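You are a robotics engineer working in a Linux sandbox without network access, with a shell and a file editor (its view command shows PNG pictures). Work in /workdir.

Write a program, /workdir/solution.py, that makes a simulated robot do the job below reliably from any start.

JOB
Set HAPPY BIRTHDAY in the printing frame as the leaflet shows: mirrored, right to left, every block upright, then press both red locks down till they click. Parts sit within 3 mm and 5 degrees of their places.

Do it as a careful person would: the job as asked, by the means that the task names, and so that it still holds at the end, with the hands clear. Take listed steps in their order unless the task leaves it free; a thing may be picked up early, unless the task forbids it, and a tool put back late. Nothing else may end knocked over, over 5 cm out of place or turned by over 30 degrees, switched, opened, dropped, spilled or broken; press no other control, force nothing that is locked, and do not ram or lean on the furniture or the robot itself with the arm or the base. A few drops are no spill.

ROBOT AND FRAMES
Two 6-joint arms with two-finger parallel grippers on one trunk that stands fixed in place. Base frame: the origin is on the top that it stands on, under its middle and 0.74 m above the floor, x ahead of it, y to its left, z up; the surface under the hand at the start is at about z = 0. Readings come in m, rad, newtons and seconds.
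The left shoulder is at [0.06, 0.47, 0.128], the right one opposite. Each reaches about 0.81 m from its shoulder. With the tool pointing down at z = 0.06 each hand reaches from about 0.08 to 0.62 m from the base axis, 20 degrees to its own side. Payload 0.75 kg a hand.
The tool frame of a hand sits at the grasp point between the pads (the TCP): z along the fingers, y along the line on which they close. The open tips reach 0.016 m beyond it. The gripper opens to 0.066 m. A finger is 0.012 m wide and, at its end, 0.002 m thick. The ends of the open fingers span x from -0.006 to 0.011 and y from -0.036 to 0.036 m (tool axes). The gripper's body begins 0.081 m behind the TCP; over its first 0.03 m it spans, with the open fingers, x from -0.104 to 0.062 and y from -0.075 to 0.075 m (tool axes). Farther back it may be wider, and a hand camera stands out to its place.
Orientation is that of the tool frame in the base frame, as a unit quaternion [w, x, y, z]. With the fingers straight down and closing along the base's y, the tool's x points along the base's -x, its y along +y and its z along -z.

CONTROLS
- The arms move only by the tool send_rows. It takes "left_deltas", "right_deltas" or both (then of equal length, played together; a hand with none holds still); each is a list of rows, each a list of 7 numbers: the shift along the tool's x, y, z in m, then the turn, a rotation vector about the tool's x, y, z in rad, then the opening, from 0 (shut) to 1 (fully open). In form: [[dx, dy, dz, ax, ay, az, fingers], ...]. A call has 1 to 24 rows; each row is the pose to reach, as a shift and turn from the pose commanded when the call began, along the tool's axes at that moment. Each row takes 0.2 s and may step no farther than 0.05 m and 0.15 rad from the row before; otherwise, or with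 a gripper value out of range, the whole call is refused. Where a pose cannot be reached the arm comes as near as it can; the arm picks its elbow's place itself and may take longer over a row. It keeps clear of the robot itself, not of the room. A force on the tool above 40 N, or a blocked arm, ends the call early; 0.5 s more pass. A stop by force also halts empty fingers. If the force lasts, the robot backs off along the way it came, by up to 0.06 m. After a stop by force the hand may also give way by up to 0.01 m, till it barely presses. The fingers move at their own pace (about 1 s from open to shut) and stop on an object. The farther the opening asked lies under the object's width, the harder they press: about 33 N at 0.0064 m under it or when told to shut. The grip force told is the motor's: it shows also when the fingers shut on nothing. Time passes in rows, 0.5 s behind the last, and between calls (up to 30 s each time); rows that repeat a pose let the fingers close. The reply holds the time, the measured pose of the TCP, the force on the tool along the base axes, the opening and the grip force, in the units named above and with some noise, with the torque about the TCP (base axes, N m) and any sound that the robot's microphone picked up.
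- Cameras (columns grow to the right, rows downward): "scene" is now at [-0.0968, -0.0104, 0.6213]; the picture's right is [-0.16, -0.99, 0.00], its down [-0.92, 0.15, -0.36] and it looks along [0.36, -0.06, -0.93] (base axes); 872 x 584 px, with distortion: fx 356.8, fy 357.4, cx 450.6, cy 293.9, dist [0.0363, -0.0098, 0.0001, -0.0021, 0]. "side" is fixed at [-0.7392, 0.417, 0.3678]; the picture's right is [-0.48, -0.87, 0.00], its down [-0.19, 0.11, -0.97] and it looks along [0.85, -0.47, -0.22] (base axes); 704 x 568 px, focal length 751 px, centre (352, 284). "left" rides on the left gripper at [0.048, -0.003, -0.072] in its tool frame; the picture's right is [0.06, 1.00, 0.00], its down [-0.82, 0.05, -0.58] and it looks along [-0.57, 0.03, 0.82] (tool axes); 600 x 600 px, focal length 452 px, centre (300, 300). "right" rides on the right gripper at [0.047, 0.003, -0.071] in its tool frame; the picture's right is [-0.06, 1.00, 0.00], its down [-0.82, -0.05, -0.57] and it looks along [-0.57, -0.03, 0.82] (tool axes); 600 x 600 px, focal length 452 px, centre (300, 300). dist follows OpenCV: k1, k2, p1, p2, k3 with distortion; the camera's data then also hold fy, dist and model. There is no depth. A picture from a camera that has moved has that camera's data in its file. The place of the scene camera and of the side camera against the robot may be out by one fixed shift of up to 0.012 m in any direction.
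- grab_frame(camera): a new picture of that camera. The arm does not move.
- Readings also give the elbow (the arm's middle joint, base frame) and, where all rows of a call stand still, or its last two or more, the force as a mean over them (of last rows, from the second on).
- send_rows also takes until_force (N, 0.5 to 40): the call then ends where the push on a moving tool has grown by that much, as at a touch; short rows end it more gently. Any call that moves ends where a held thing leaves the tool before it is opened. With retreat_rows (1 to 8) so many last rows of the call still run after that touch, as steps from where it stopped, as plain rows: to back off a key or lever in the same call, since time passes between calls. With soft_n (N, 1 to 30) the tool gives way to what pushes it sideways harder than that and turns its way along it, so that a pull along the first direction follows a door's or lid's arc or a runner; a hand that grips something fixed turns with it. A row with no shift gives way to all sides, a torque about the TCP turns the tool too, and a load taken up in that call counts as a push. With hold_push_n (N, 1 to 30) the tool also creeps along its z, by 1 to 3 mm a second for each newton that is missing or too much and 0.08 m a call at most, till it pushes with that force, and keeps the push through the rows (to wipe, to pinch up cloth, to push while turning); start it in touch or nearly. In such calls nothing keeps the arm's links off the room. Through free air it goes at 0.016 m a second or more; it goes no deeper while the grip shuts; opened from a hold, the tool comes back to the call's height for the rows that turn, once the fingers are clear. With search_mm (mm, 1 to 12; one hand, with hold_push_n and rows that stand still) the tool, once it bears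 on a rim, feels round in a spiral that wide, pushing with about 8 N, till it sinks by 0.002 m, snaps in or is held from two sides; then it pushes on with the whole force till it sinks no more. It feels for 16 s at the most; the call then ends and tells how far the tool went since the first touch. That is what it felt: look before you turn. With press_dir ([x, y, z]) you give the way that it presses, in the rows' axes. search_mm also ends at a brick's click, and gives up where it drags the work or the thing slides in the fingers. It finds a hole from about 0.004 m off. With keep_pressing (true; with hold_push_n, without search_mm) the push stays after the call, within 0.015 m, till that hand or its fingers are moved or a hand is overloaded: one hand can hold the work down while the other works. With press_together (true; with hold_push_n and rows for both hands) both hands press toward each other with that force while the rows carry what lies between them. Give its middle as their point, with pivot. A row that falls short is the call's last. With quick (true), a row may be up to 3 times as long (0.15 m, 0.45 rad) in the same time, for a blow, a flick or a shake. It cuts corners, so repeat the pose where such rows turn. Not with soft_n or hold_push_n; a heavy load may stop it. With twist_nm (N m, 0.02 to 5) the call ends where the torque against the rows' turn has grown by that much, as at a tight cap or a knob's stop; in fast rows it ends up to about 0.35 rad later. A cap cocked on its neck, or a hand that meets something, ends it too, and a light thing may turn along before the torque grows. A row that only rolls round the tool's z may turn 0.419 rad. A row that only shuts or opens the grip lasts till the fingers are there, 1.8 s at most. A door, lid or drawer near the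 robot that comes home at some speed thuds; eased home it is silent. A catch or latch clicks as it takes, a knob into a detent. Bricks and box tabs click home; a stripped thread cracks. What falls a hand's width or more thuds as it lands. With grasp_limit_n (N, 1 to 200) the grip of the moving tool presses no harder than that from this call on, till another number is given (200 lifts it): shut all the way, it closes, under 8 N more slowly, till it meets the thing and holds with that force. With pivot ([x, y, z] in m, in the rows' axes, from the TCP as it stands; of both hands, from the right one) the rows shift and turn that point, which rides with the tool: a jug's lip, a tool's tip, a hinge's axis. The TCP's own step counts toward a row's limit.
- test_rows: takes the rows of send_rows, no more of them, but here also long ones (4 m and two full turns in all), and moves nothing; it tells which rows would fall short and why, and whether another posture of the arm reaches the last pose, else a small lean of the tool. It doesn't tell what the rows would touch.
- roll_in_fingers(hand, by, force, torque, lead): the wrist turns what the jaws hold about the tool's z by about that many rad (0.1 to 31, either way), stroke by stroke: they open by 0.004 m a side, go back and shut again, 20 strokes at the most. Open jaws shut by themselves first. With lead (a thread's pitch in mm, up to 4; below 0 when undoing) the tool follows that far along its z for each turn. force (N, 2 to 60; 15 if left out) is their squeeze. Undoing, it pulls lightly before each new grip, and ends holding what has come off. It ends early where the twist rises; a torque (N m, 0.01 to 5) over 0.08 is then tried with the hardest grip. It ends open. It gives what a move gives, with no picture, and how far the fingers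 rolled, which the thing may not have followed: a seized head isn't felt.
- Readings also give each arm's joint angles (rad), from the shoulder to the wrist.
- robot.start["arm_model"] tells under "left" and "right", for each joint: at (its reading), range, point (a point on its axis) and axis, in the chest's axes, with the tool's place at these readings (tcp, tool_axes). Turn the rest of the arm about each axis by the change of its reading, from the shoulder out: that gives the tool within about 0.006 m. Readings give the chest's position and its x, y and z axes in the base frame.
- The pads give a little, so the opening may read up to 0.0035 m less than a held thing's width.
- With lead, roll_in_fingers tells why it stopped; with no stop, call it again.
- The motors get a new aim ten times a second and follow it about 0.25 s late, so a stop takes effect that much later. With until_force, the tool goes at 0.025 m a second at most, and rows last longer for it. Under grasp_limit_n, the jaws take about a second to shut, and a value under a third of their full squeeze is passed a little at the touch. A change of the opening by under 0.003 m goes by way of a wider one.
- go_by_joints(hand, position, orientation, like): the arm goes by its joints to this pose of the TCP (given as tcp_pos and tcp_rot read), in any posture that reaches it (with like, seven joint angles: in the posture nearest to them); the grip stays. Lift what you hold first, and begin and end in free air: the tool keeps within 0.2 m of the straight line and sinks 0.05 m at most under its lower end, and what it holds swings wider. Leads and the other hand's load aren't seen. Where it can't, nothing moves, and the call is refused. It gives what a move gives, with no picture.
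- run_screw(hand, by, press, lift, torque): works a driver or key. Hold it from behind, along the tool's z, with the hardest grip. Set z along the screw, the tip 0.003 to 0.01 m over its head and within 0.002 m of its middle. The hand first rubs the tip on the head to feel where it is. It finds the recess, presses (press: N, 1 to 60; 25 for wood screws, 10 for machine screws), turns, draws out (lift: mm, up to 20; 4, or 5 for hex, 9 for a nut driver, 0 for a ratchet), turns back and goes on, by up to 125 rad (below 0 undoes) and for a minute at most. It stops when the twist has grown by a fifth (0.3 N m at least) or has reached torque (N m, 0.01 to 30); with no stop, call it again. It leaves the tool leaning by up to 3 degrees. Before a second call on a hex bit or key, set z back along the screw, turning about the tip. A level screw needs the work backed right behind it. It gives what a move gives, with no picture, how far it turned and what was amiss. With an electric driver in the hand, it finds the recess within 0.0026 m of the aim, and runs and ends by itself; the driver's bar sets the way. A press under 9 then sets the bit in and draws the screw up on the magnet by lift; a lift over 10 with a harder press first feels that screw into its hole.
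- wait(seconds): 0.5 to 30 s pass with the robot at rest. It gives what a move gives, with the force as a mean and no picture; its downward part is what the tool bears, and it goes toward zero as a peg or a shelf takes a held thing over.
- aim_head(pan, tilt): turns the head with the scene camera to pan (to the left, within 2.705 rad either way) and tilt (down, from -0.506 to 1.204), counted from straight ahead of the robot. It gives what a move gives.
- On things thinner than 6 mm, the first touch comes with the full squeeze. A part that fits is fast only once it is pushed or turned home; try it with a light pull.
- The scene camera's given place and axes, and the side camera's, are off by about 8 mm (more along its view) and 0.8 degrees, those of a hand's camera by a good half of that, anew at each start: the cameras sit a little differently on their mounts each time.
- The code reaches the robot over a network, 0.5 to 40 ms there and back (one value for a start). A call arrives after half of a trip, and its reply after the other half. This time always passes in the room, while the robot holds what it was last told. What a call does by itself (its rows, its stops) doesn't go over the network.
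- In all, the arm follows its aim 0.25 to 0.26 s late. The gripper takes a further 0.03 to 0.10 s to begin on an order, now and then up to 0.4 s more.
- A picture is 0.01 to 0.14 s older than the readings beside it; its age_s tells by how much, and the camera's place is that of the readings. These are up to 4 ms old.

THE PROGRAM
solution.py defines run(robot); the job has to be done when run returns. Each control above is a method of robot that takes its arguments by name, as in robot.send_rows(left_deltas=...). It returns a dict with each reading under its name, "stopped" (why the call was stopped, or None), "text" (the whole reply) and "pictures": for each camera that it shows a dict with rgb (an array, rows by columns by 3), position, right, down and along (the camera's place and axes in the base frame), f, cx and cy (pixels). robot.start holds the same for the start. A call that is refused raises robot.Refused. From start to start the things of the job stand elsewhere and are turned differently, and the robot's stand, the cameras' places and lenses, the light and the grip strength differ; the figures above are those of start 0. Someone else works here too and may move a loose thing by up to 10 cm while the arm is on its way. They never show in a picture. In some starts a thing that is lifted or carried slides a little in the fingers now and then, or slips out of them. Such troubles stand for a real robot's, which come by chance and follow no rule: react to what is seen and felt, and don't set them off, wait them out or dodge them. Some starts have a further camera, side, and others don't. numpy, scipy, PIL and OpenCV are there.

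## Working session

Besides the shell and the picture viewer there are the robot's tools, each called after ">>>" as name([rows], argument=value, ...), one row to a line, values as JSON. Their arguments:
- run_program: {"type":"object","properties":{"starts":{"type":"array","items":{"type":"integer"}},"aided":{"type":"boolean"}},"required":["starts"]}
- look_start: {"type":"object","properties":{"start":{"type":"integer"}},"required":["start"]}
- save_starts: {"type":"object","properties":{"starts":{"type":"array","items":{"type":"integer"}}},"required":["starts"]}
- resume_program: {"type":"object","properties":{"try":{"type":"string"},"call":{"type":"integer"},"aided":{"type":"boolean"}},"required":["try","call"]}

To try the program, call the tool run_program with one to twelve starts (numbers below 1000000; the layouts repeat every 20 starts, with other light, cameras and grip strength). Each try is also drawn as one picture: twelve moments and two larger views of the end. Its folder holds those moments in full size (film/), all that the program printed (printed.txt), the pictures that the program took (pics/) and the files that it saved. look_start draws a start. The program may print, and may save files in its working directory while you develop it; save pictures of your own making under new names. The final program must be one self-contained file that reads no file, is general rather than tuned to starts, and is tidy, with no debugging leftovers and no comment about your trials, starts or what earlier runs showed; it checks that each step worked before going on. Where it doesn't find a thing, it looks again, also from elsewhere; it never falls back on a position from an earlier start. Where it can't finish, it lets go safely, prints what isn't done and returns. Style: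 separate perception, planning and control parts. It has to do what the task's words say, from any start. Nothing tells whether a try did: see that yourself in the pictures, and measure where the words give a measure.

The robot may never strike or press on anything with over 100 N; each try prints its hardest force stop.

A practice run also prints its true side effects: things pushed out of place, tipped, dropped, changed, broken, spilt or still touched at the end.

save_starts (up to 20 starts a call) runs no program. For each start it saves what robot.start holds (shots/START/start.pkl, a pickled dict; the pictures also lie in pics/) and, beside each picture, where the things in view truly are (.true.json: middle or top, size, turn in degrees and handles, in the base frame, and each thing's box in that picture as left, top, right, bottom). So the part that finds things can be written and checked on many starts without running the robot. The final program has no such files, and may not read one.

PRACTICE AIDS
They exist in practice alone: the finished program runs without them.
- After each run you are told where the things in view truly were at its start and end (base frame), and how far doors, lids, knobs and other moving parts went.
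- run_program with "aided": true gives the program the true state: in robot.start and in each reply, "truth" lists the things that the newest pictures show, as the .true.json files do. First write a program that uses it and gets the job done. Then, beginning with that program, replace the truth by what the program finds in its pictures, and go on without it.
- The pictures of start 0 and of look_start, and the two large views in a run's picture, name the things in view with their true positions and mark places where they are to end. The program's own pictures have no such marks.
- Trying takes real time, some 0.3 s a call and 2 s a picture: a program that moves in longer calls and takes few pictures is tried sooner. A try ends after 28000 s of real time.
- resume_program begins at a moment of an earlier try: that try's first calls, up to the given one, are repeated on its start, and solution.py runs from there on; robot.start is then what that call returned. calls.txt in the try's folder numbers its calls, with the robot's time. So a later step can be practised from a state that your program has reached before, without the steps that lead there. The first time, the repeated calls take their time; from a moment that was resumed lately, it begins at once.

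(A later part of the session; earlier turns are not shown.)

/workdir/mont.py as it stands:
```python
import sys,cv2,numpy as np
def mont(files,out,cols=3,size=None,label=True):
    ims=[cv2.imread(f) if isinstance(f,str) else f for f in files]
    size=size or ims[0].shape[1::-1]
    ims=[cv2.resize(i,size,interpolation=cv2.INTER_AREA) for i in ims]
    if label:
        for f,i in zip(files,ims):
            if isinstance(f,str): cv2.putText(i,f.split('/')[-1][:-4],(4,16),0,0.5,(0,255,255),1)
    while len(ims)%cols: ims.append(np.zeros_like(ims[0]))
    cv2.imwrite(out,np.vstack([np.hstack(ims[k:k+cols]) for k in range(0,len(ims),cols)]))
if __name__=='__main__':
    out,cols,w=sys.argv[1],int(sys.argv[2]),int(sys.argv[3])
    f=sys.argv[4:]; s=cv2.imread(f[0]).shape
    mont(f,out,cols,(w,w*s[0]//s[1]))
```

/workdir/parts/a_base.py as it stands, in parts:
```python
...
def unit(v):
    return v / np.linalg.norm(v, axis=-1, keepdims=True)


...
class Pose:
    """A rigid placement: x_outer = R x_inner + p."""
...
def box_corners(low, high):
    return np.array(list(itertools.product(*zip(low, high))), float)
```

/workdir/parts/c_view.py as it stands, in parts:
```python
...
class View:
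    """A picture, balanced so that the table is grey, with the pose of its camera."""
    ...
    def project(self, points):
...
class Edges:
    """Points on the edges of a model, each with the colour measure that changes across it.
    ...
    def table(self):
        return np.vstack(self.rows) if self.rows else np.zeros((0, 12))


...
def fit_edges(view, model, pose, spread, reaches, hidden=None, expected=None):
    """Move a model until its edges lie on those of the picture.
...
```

```bash
cd /workdir; cat > parts/b_models.py <<'EOF'

# ======================================================================================================
# What the things are like
#
# The frame and every part have their origin under their middle. x points to the top of the letters,
# y to the left (toward the locks), z up.
# ======================================================================================================

CANDLES, LOCK = "candles", "lock"
ROWS = ((CANDLES, "H", "A", "P", "P", "Y", CANDLES), tuple("BIRTHDAY"))  # far row first, each from the right

FRAME_HALF = (58.0, 105.0)
FRAME_TOP = 16.0
FRAME_FLOOR = 7.3
ROW_X = (25.0, -25.0)
CHANNEL_HALF = (12.9, 88.9)
BAR_X, BAR_HALF_LENGTH, BAR_TOP = (-54.2, -45.0), 50.2, 16.45
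DOT_Y, DOT_RADIUS = 80.85, 3.9
TRAY_TOP = 8.0

DEPTH = 25.0  # of every part, across the channel
WIDTHS = {CANDLES: 28.0, "A": 23.0, "B": 20.0, "D": 22.0, "E": 19.0, "H": 21.0, "I": 12.0, "L": 17.0,
          "P": 19.0, "R": 20.0, "T": 20.0, "Y": 22.0, LOCK: 16.0}
BODY_HEIGHT, GLYPH_TOP, LOCK_HEIGHT = 20.0, 23.0, 18.0
GLYPH_HALF_HEIGHT, STROKE = 10.5, 3.6
GLYPH_SCALE = 20  # raster cells to the millimetre


def arc(u, v, radius, start_deg, end_deg):
    angles = np.linspace(start_deg, end_deg, 16) * DEG
    return [(u + radius * np.cos(a), v + radius * np.sin(a)) for a in angles]


def bowl(stem, u, top, bottom):
    return [(stem, top)] + arc(u, (top + bottom) / 2, (top - bottom) / 2, 90, 270) + [(stem, bottom)]


def upright(u):
    return [(u, -12), (u, 12)]


def crossbar(left, right, v):
    return [(left, v), (right, v)]


# Middle lines of the mirrored glyphs as they are seen from above: u to the right, v up.
STROKES = {
    "A": [[(-8.3, -12.5), (0.4, 12.5)], [(8.3, -12.5), (-0.4, 12.5)], crossbar(-5, 5, -4.8)],
    "B": [upright(6.4), bowl(6.4, -1.5, 8.7, 0.45), bowl(6.4, -1.8, 0.45, -8.7)],
    "D": [upright(7.2), [(7.2, 8.7)] + arc(0, 1.5, 7.2, 90, 180) + arc(0, -1.5, 7.2, 180, 270) + [(7.2, -8.7)]],
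    "E": [upright(5.7), crossbar(-7.5, 5, 8.7), crossbar(-5.1, 5, 0), crossbar(-7.5, 5, -8.7)],
    "H": [upright(-6.8), upright(6.8), crossbar(-6, 6, 0)],
    "I": [upright(0), crossbar(-4.5, 4.5, 8.7), crossbar(-4.5, 4.5, -8.7)],
    "L": [upright(5.0), crossbar(-6.8, 5, -8.7)],
    "P": [upright(5.9), bowl(5.9, -1.0, 8.7, -1.2)],
    "R": [upright(6.3), bowl(6.3, -1.8, 8.7, -0.7), [(-0.6, -1.2), (-8.2, -12.5)]],
    "T": [upright(0), crossbar(-8, 8, 8.7)],
    "Y": [[(0, -12), (0, -1.2), (-8.3, 12.5)], [(0, -1.2), (8.3, 12.5)]],
    CANDLES: [[(u, -12), (u, 1.7)] for u in (-8.4, 0, 8.4)],
}
FLAMES = [[(u, 10.7)] + arc(u, 5.2, 2.4, 155, 385) for u in (-8.4, 0, 8.4)]


@lru_cache
def glyph_raster(kind):
    """The glyph as a picture of 32 mm square, seen from above with the top of the letter up."""
    middle = 16 * GLYPH_SCALE
    shapes = list(FLAMES) if kind == CANDLES else []
    for line in map(np.array, STROKES[kind]):
        for a, b in zip(line[:-1], line[1:]):
            side = unit(vec(a[1] - b[1], b[0] - a[0])) * STROKE / 2
            shapes.append([a + side, b + side, b - side, a - side])
        shapes += [arc(u, v, STROKE / 2, 0, 360) for u, v in line[1:-1]]
    raster = np.zeros((2 * middle + 1, 2 * middle + 1), np.uint8)
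    for shape in shapes:
        cv2.fillPoly(raster, [np.round(middle + np.array(shape) * (1, -1) * GLYPH_SCALE).astype(np.int32)], 1)
    raster[abs(np.arange(len(raster)) - middle) > GLYPH_HALF_HEIGHT * GLYPH_SCALE] = 0
    return raster


def on_glyph(kind, points):
    cells = np.clip(np.round((16 - points[..., :2]) * GLYPH_SCALE).astype(int), 0, 32 * GLYPH_SCALE)
    return glyph_raster(kind)[cells[..., 0], cells[..., 1]] > 0


@lru_cache
def glyph_outline(kind):
    """Points on the glyph's outline, away from its corners, and their outward normals."""
    points, normals = [], []
    for contour in cv2.findContours(glyph_raster(kind), cv2.RETR_LIST, cv2.CHAIN_APPROX_NONE)[0]:
        line = np.c_[16 - contour[:, 0, ::-1] / GLYPH_SCALE, np.zeros(len(contour))]
        if len(line) < 3 * GLYPH_SCALE:
            continue
        ahead, behind = unit(np.roll(line, -14, 0) - line), unit(line - np.roll(line, 14, 0))
        chosen = np.flatnonzero((ahead * behind).sum(1) > 0.9)[::GLYPH_SCALE]
        normal = np.cross(unit(ahead + behind)[chosen], UP)
        normal[on_glyph(kind, line[chosen] + 0.3 * normal)] *= -1
        points.append(line[chosen])
        normals.append(normal)
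    return np.vstack(points), np.vstack(normals)


def half_size(kind):
    return DEPTH / 2, WIDTHS[kind] / 2


def body_height(kind):
    return LOCK_HEIGHT if kind == LOCK else BODY_HEIGHT


def full_height(kind):
    return LOCK_HEIGHT if kind == LOCK else GLYPH_TOP


def part_corners(kind):
    x, y = half_size(kind)
    return box_corners((-x, -y, 0), (x, y, full_height(kind)))

EOF
cat > t14.py <<'EOF'
import pickle
for f in('a_base','b_models','c_view'):exec(open(f'parts/{f}.py').read())
np.set_printoptions(precision=2,suppress=True,linewidth=200)
from mont import mont
def sides(x,y):
    return [(vec(x,-y,0),vec(x,y,0),vec(1,0,0)),(vec(-x,-y,0),vec(-x,y,0),vec(-1,0,0)),(vec(-x,y,0),vec(x,y,0),vec(0,1,0)),(vec(-x,-y,0),vec(x,-y,0),vec(0,-1,0))]
def gmodel(kind,H=20.):
    def model(eye,reach):
        e=Edges();P,N=glyph_outline(kind);top=P+23*UP;d=eye-top;facing=(d*N).sum(1)>0
        pts=np.where(facing[:,None],P+H*UP,top);par=d/d[:,2:]*(23-H)
        free=np.ones(len(P),bool)
        for f in(0,.33,.66,1):free&=~on_glyph(kind,P+N*.8+np.where(facing[:,None],par*f,-par*f))
        x,y=half_size(kind);land=P+N*.5-np.where(facing[:,None],0,par);free&=(abs(land[:,0])<x)&(abs(land[:,1])<y)
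        e.add(pts[free],np.cross(UP,N[free]),N[free],LIGHT,1);return e
    return model
if __name__=='__main__':
  B=pickle.load(open('blockviews.pkl','rb'));ims={};
  for b in B:
    if b['tag'] in('tray','lock'):continue
    name=CANDLES if 'candle' in b['tag'] else b['tag'].split()[1].upper()
    s=1 if b['side']=='left' else -1;c=b['p'][:2]*1000-[5*s,2*s]
    t=min([t for t in b['truth'] if 'block' in t['name']],key=lambda t:np.linalg.norm(np.array(t['centre'][:2])*1000-c))
    if name not in'EL':P=Pose.at(*(np.array(t['centre'][:2])*1000),8,(t['yaw']+90)*DEG)
    elif b['run']=='003_start3':P=Pose.at(c[0]+5,c[1]-5,8,-3.2*DEG if name=='E' else 3.3*DEG)
    else:continue
    v=View(b['pic'],b['cam'],b['wh']);f=fit_edges(v,gmodel(name),P,[2,2,2,.003,.003,.05],(10,6,3,2))
    print(b['run'][-1],name,(P.inv@f.pose).step*[1,1,1,57,57,57],f.seen[0],f.matched[0])
    u0=v.project(f.pose([0,0,15])).astype(int)-[70,80];im=cv2.resize(np.clip(v.rgb[u0[1]:u0[1]+160,u0[0]:u0[0]+140,::-1]*1.3,0,255).astype(np.uint8),None,fx=2.8,fy=2.8,interpolation=cv2.INTER_CUBIC)
    tp=lambda p:tuple(np.round(((v.project(f.pose(p))-u0+.5)*2.8-.5)*16).astype(int))
    for p in gmodel(name)(f.pose.inv(v.pose.p),2).table[:,:3]:cv2.circle(im,tp(p),16,(0,255,0),-1,cv2.LINE_AA,4)
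    for a,c,o in sides(*half_size(name)):
        for z in(0,20):
            for k in np.linspace(0,1,7):cv2.circle(im,tp(a+(c-a)*k+z*UP),16,(255,255,0),-1,cv2.LINE_AA,4)
    ims[name]=im
  mont(list(ims.values()),'v/a.png',4)
EOF
python3 t14.py
```

```text
0 A [-0.64  0.65  2.15 -0.01 -0.   -0.52] 78 67
0 candles [-0.08  0.11  1.23 -0.01  0.    0.45] 135 130
0 B [ 0.5   0.03  1.96 -0.    0.   -0.07] 90 89
0 I [-0.47  0.28  1.71 -0.   -0.   -0.16] 52 52
0 T [ 0.03 -0.53 -0.35  0.   -0.   -0.32] 63 61
0 D [-0.05  0.8   2.69 -0.    0.    0.08] 87 71
0 Y [-0.55 -0.75 -0.17  0.   -0.   -0.42] 60 52
0 candles [-1.32 -1.32  1.13  0.01  0.   -0.37] 132 123
0 H [-1.1  -1.36  0.46  0.01 -0.01 -0.45] 76 60
0 P [-1.22 -1.11  1.21  0.   -0.   -0.87] 79 78
0 P [-1.73 -1.06  1.44  0.   -0.01  0.05] 79 77
0 Y [-1.46 -0.57 -1.3   0.   -0.    0.17] 60 54
0 R [-1.27 -1.45  0.71  0.01 -0.01 -0.58] 93 89
0 H [-1.35 -1.17  0.11  0.01 -0.   -0.57] 76 61
0 A [-1.42 -1.33  1.75  0.02 -0.01 -0.14] 78 65
3 A [-0.25  0.65  2.26 -0.01 -0.    0.06] 79 68
3 candles [-0.3   0.63  1.57  0.02  0.    0.2 ] 135 133
3 B [-0.08  0.38  1.99 -0.01  0.   -0.2 ] 91 90
3 I [ 0.    0.25  1.67 -0.   -0.   -0.35] 52 52
3 T [ 0.37 -0.55 -0.35 -0.    0.    0.51] 63 61
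3 D [-0.37  1.15  2.62 -0.01 -0.   -0.27] 107 95
3 Y [-0.75 -1.15 -1.05 -0.   -0.    0.02] 62 56
3 E [-0.08  0.44  1.89 -0.01 -0.   -0.14] 79 77
3 L [-0.45 -0.15  0.51  0.   -0.    0.35] 44 38
3 candles [ 0.75 -0.67  1.63 -0.01 -0.    0.51] 132 81
3 H [ 2.36 -0.06  1.37  0.01  0.01  0.59] 76 61
3 P [ 2.12 -1.73  2.3   0.01  0.    0.43] 80 79
3 P [ 0.57 -1.   -0.64  0.   -0.    1.01] 81 42
3 Y [ 2.92  1.23 -0.06 -0.    0.01  0.57] 60 54
3 R [ 2.02 -1.44  1.98  0.02 -0.    0.71] 92 91
3 H [-0.04  0.46 -0.55 -0.   -0.    0.27] 76 40
3 A [ 2.79 -1.76  2.64  0.02  0.01  0.55] 78 72
```

View /workdir/v/a.png

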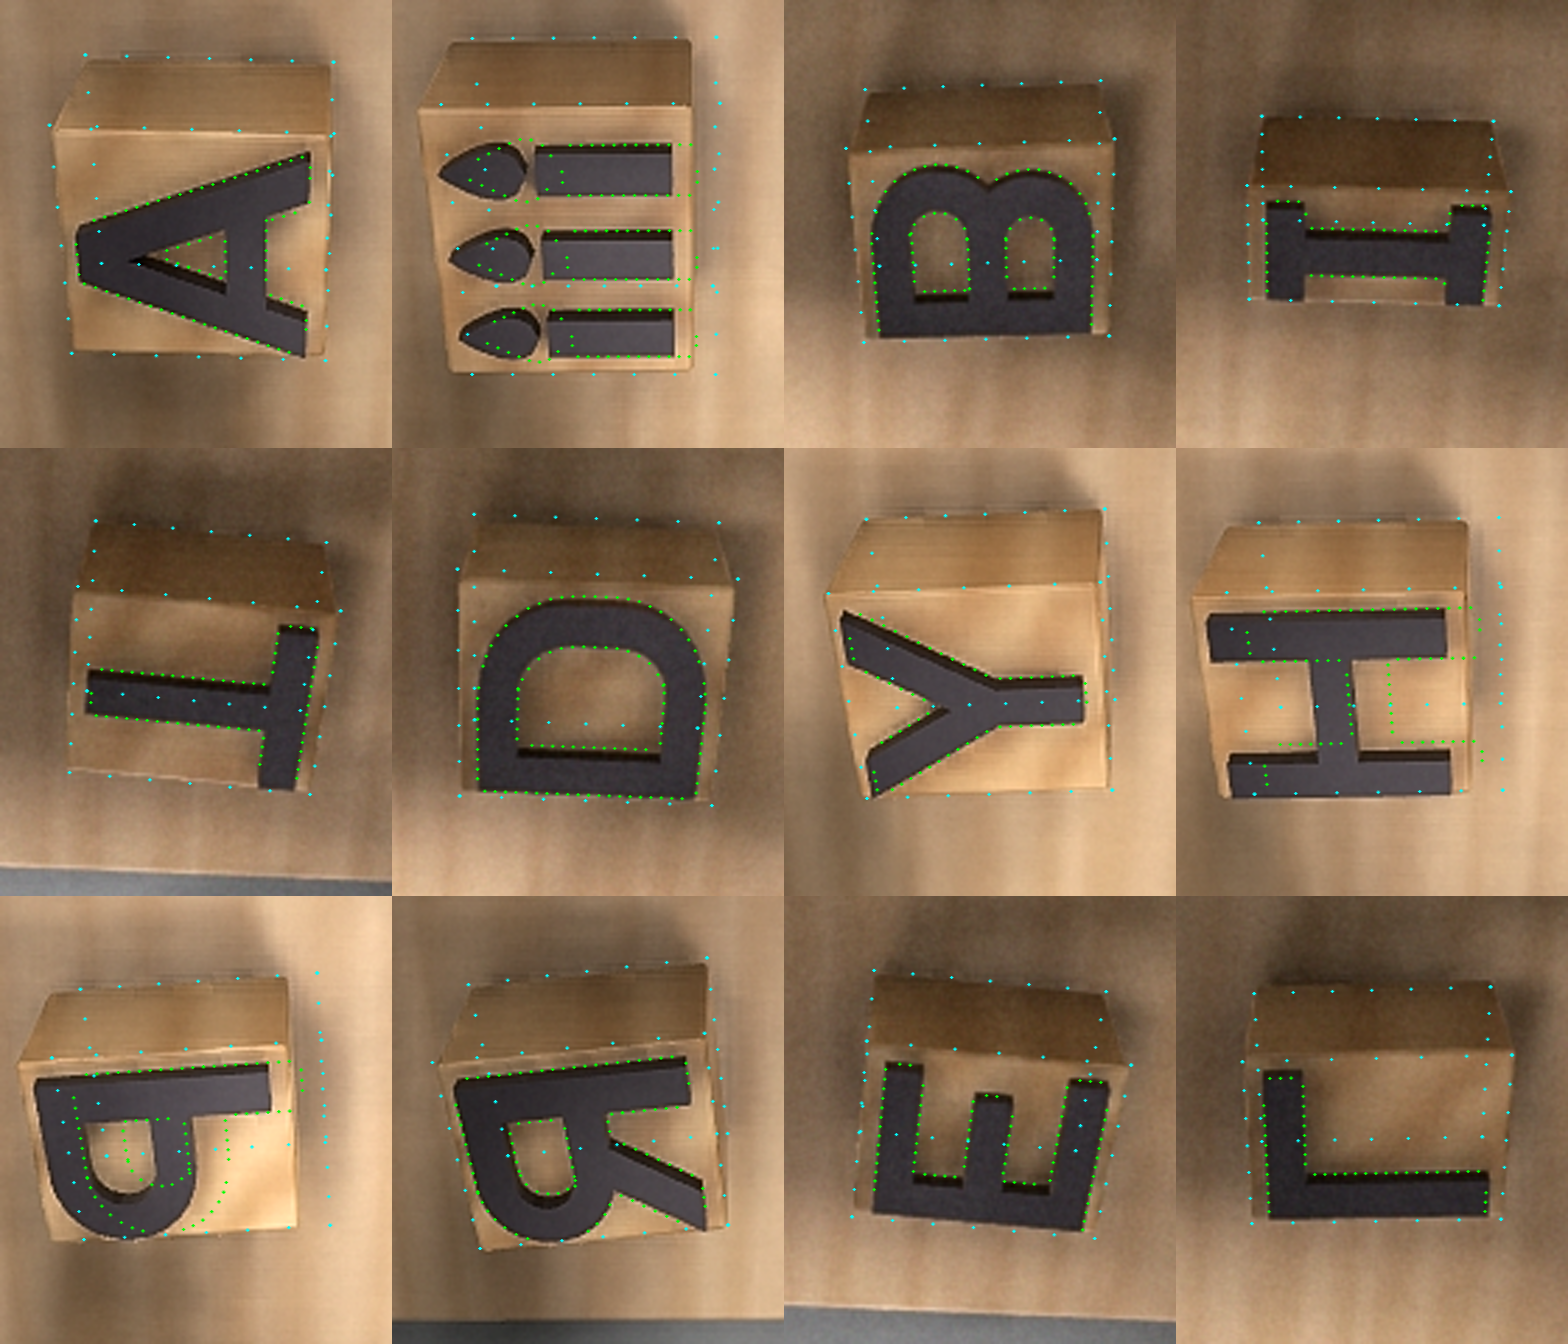

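```bash
cd /workdir; ls; wc -l parts/*; cat parts/a_base.py parts/b_models.py
```

```text
blockviews.pkl
cal.pkl
explore_lib.py
fitlib.py
frameviews.pkl
frameviews2.pkl
frameviews3.pkl
kin.py
mont.py
parts
pics
runs
shots
solution.py
start0
t1.py
t10.py
t11.py
t12.py
t13.py
t14.py
t2.py
t3.py
t4.py
t5.py
t6.py
t7.py
t8.py
t9.py
v
   98 parts/a_base.py
  118 parts/b_models.py
  169 parts/c_view.py
  385 total
"""Set HAPPY BIRTHDAY in a printing frame, mirrored and right to left, and lock both rows.

Lengths are in millimetres and angles in radians unless a name says otherwise. The file runs from
geometry and models over perception and planning to control and the job itself.
"""
import itertools
from dataclasses import dataclass, replace
from functools import cached_property, lru_cache

import cv2
import numpy as np
from scipy.ndimage import gaussian_filter1d, map_coordinates
from scipy.optimize import least_squares
from scipy.spatial.transform import Rotation

# ======================================================================================================
# Geometry
# ======================================================================================================

DEG = np.pi / 180
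UP = np.array([0.0, 0.0, 1.0])


def vec(*values):
    return np.array(values, float)


def unit(v):
    return v / np.linalg.norm(v, axis=-1, keepdims=True)


def turn(rotvec):
    return Rotation.from_rotvec(rotvec).as_matrix()


def rotvec_of(matrix):
    return Rotation.from_matrix(matrix).as_rotvec()


def wrap(angle, period=2 * np.pi):
    return (angle + period / 2) % period - period / 2


@dataclass(frozen=True)
class Pose:
    """A rigid placement: x_outer = R x_inner + p."""
    R: np.ndarray
    p: np.ndarray

    @staticmethod
    def at(x=0.0, y=0.0, z=0.0, yaw=0.0):
        return Pose(turn(yaw * UP), vec(x, y, z))

    @staticmethod
    def from_step(step):
        """From six numbers: a shift, then a rotation vector."""
        return Pose(turn(step[3:]), np.array(step[:3], float))

    def __matmul__(self, other):
        return Pose(self.R @ other.R, self.R @ other.p + self.p)

    def __call__(self, points):
        return np.asarray(points, float) @ self.R.T + self.p

    @property
    def inv(self):
        return Pose(self.R.T, -self.R.T @ self.p)

    @property
    def step(self):
        return np.r_[self.p, rotvec_of(self.R)]

    @property
    def yaw(self):
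        return np.arctan2(self.R[1, 0] - self.R[0, 1], self.R[0, 0] + self.R[1, 1])

    @property
    def tilt(self):
        return np.arccos(np.clip(self.R[2, 2], -1, 1))

    def shifted(self, shift):
        return Pose(self.R, self.p + shift)

    def levelled(self):
        return Pose.at(*self.p, self.yaw)

    def error_to(self, other):
        """Shift and rotation vector, in the outer axes, that lead to the other pose."""
        return np.r_[other.p - self.p, rotvec_of(other.R @ self.R.T)]

    def toward(self, other, share):
        error = self.error_to(other) * share
        return Pose(turn(error[3:]) @ self.R, self.p + error[:3])


def box_corners(low, high):
    return np.array(list(itertools.product(*zip(low, high))), float)


# ======================================================================================================
# What the things are like
#
# The frame and every part have their origin under their middle. x points to the top of the letters,
# y to the left (toward the locks), z up.
# ======================================================================================================

CANDLES, LOCK = "candles", "lock"
ROWS = ((CANDLES, "H", "A", "P", "P", "Y", CANDLES), tuple("BIRTHDAY"))  # far row first, each from the right

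FRAME_HALF = (58.0, 105.0)
FRAME_TOP = 16.0
FRAME_FLOOR = 7.3
ROW_X = (25.0, -25.0)
CHANNEL_HALF = (12.9, 88.9)
BAR_X, BAR_HALF_LENGTH, BAR_TOP = (-54.2, -45.0), 50.2, 16.45
DOT_Y, DOT_RADIUS = 80.85, 3.9
TRAY_TOP = 8.0

DEPTH = 25.0  # of every part, across the channel
WIDTHS = {CANDLES: 28.0, "A": 23.0, "B": 20.0, "D": 22.0, "E": 19.0, "H": 21.0, "I": 12.0, "L": 17.0,
          "P": 19.0, "R": 20.0, "T": 20.0, "Y": 22.0, LOCK: 16.0}
BODY_HEIGHT, GLYPH_TOP, LOCK_HEIGHT = 20.0, 23.0, 18.0
GLYPH_HALF_HEIGHT, STROKE = 10.5, 3.6
GLYPH_SCALE = 20  # raster cells to the millimetre


def arc(u, v, radius, start_deg, end_deg):
    angles = np.linspace(start_deg, end_deg, 16) * DEG
    return [(u + radius * np.cos(a), v + radius * np.sin(a)) for a in angles]


def bowl(stem, u, top, bottom):
    return [(stem, top)] + arc(u, (top + bottom) / 2, (top - bottom) / 2, 90, 270) + [(stem, bottom)]


def upright(u):
    return [(u, -12), (u, 12)]


def crossbar(left, right, v):
    return [(left, v), (right, v)]


# Middle lines of the mirrored glyphs as they are seen from above: u to the right, v up.
STROKES = {
    "A": [[(-8.3, -12.5), (0.4, 12.5)], [(8.3, -12.5), (-0.4, 12.5)], crossbar(-5, 5, -4.8)],
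    "B": [upright(6.4), bowl(6.4, -1.5, 8.7, 0.45), bowl(6.4, -1.8, 0.45, -8.7)],
    "D": [upright(7.2), [(7.2, 8.7)] + arc(0, 1.5, 7.2, 90, 180) + arc(0, -1.5, 7.2, 180, 270) + [(7.2, -8.7)]],
    "E": [upright(5.7), crossbar(-7.5, 5, 8.7), crossbar(-5.1, 5, 0), crossbar(-7.5, 5, -8.7)],
    "H": [upright(-6.8), upright(6.8), crossbar(-6, 6, 0)],
    "I": [upright(0), crossbar(-4.5, 4.5, 8.7), crossbar(-4.5, 4.5, -8.7)],
    "L": [upright(5.0), crossbar(-6.8, 5, -8.7)],
    "P": [upright(5.9), bowl(5.9, -1.0, 8.7, -1.2)],
    "R": [upright(6.3), bowl(6.3, -1.8, 8.7, -0.7), [(-0.6, -1.2), (-8.2, -12.5)]],
    "T": [upright(0), crossbar(-8, 8, 8.7)],
    "Y": [[(0, -12), (0, -1.2), (-8.3, 12.5)], [(0, -1.2), (8.3, 12.5)]],
    CANDLES: [[(u, -12), (u, 1.7)] for u in (-8.4, 0, 8.4)],
}
FLAMES = [[(u, 10.7)] + arc(u, 5.2, 2.4, 155, 385) for u in (-8.4, 0, 8.4)]


@lru_cache
def glyph_raster(kind):
    """The glyph as a picture of 32 mm square, seen from above with the top of the letter up."""
    middle = 16 * GLYPH_SCALE
    shapes = list(FLAMES) if kind == CANDLES else []
    for line in map(np.array, STROKES[kind]):
        for a, b in zip(line[:-1], line[1:]):
            side = unit(vec(a[1] - b[1], b[0] - a[0])) * STROKE / 2
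            shapes.append([a + side, b + side, b - side, a - side])
        shapes += [arc(u, v, STROKE / 2, 0, 360) for u, v in line[1:-1]]
    raster = np.zeros((2 * middle + 1, 2 * middle + 1), np.uint8)
    for shape in shapes:
        cv2.fillPoly(raster, [np.round(middle + np.array(shape) * (1, -1) * GLYPH_SCALE).astype(np.int32)], 1)
    raster[abs(np.arange(len(raster)) - middle) > GLYPH_HALF_HEIGHT * GLYPH_SCALE] = 0
    return raster


def on_glyph(kind, points):
    cells = np.clip(np.round((16 - points[..., :2]) * GLYPH_SCALE).astype(int), 0, 32 * GLYPH_SCALE)
    return glyph_raster(kind)[cells[..., 0], cells[..., 1]] > 0


@lru_cache
def glyph_outline(kind):
    """Points on the glyph's outline, away from its corners, and their outward normals."""
    points, normals = [], []
    for contour in cv2.findContours(glyph_raster(kind), cv2.RETR_LIST, cv2.CHAIN_APPROX_NONE)[0]:
        line = np.c_[16 - contour[:, 0, ::-1] / GLYPH_SCALE, np.zeros(len(contour))]
        if len(line) < 3 * GLYPH_SCALE:
            continue
        ahead, behind = unit(np.roll(line, -14, 0) - line), unit(line - np.roll(line, 14, 0))
        chosen = np.flatnonzero((ahead * behind).sum(1) > 0.9)[::GLYPH_SCALE]
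        normal = np.cross(unit(ahead + behind)[chosen], UP)
        normal[on_glyph(kind, line[chosen] + 0.3 * normal)] *= -1
        points.append(line[chosen])
        normals.append(normal)
    return np.vstack(points), np.vstack(normals)


def half_size(kind):
    return DEPTH / 2, WIDTHS[kind] / 2


def body_height(kind):
    return LOCK_HEIGHT if kind == LOCK else BODY_HEIGHT


def full_height(kind):
    return LOCK_HEIGHT if kind == LOCK else GLYPH_TOP


def part_corners(kind):
    x, y = half_size(kind)
    return box_corners((-x, -y, 0), (x, y, full_height(kind)))
```

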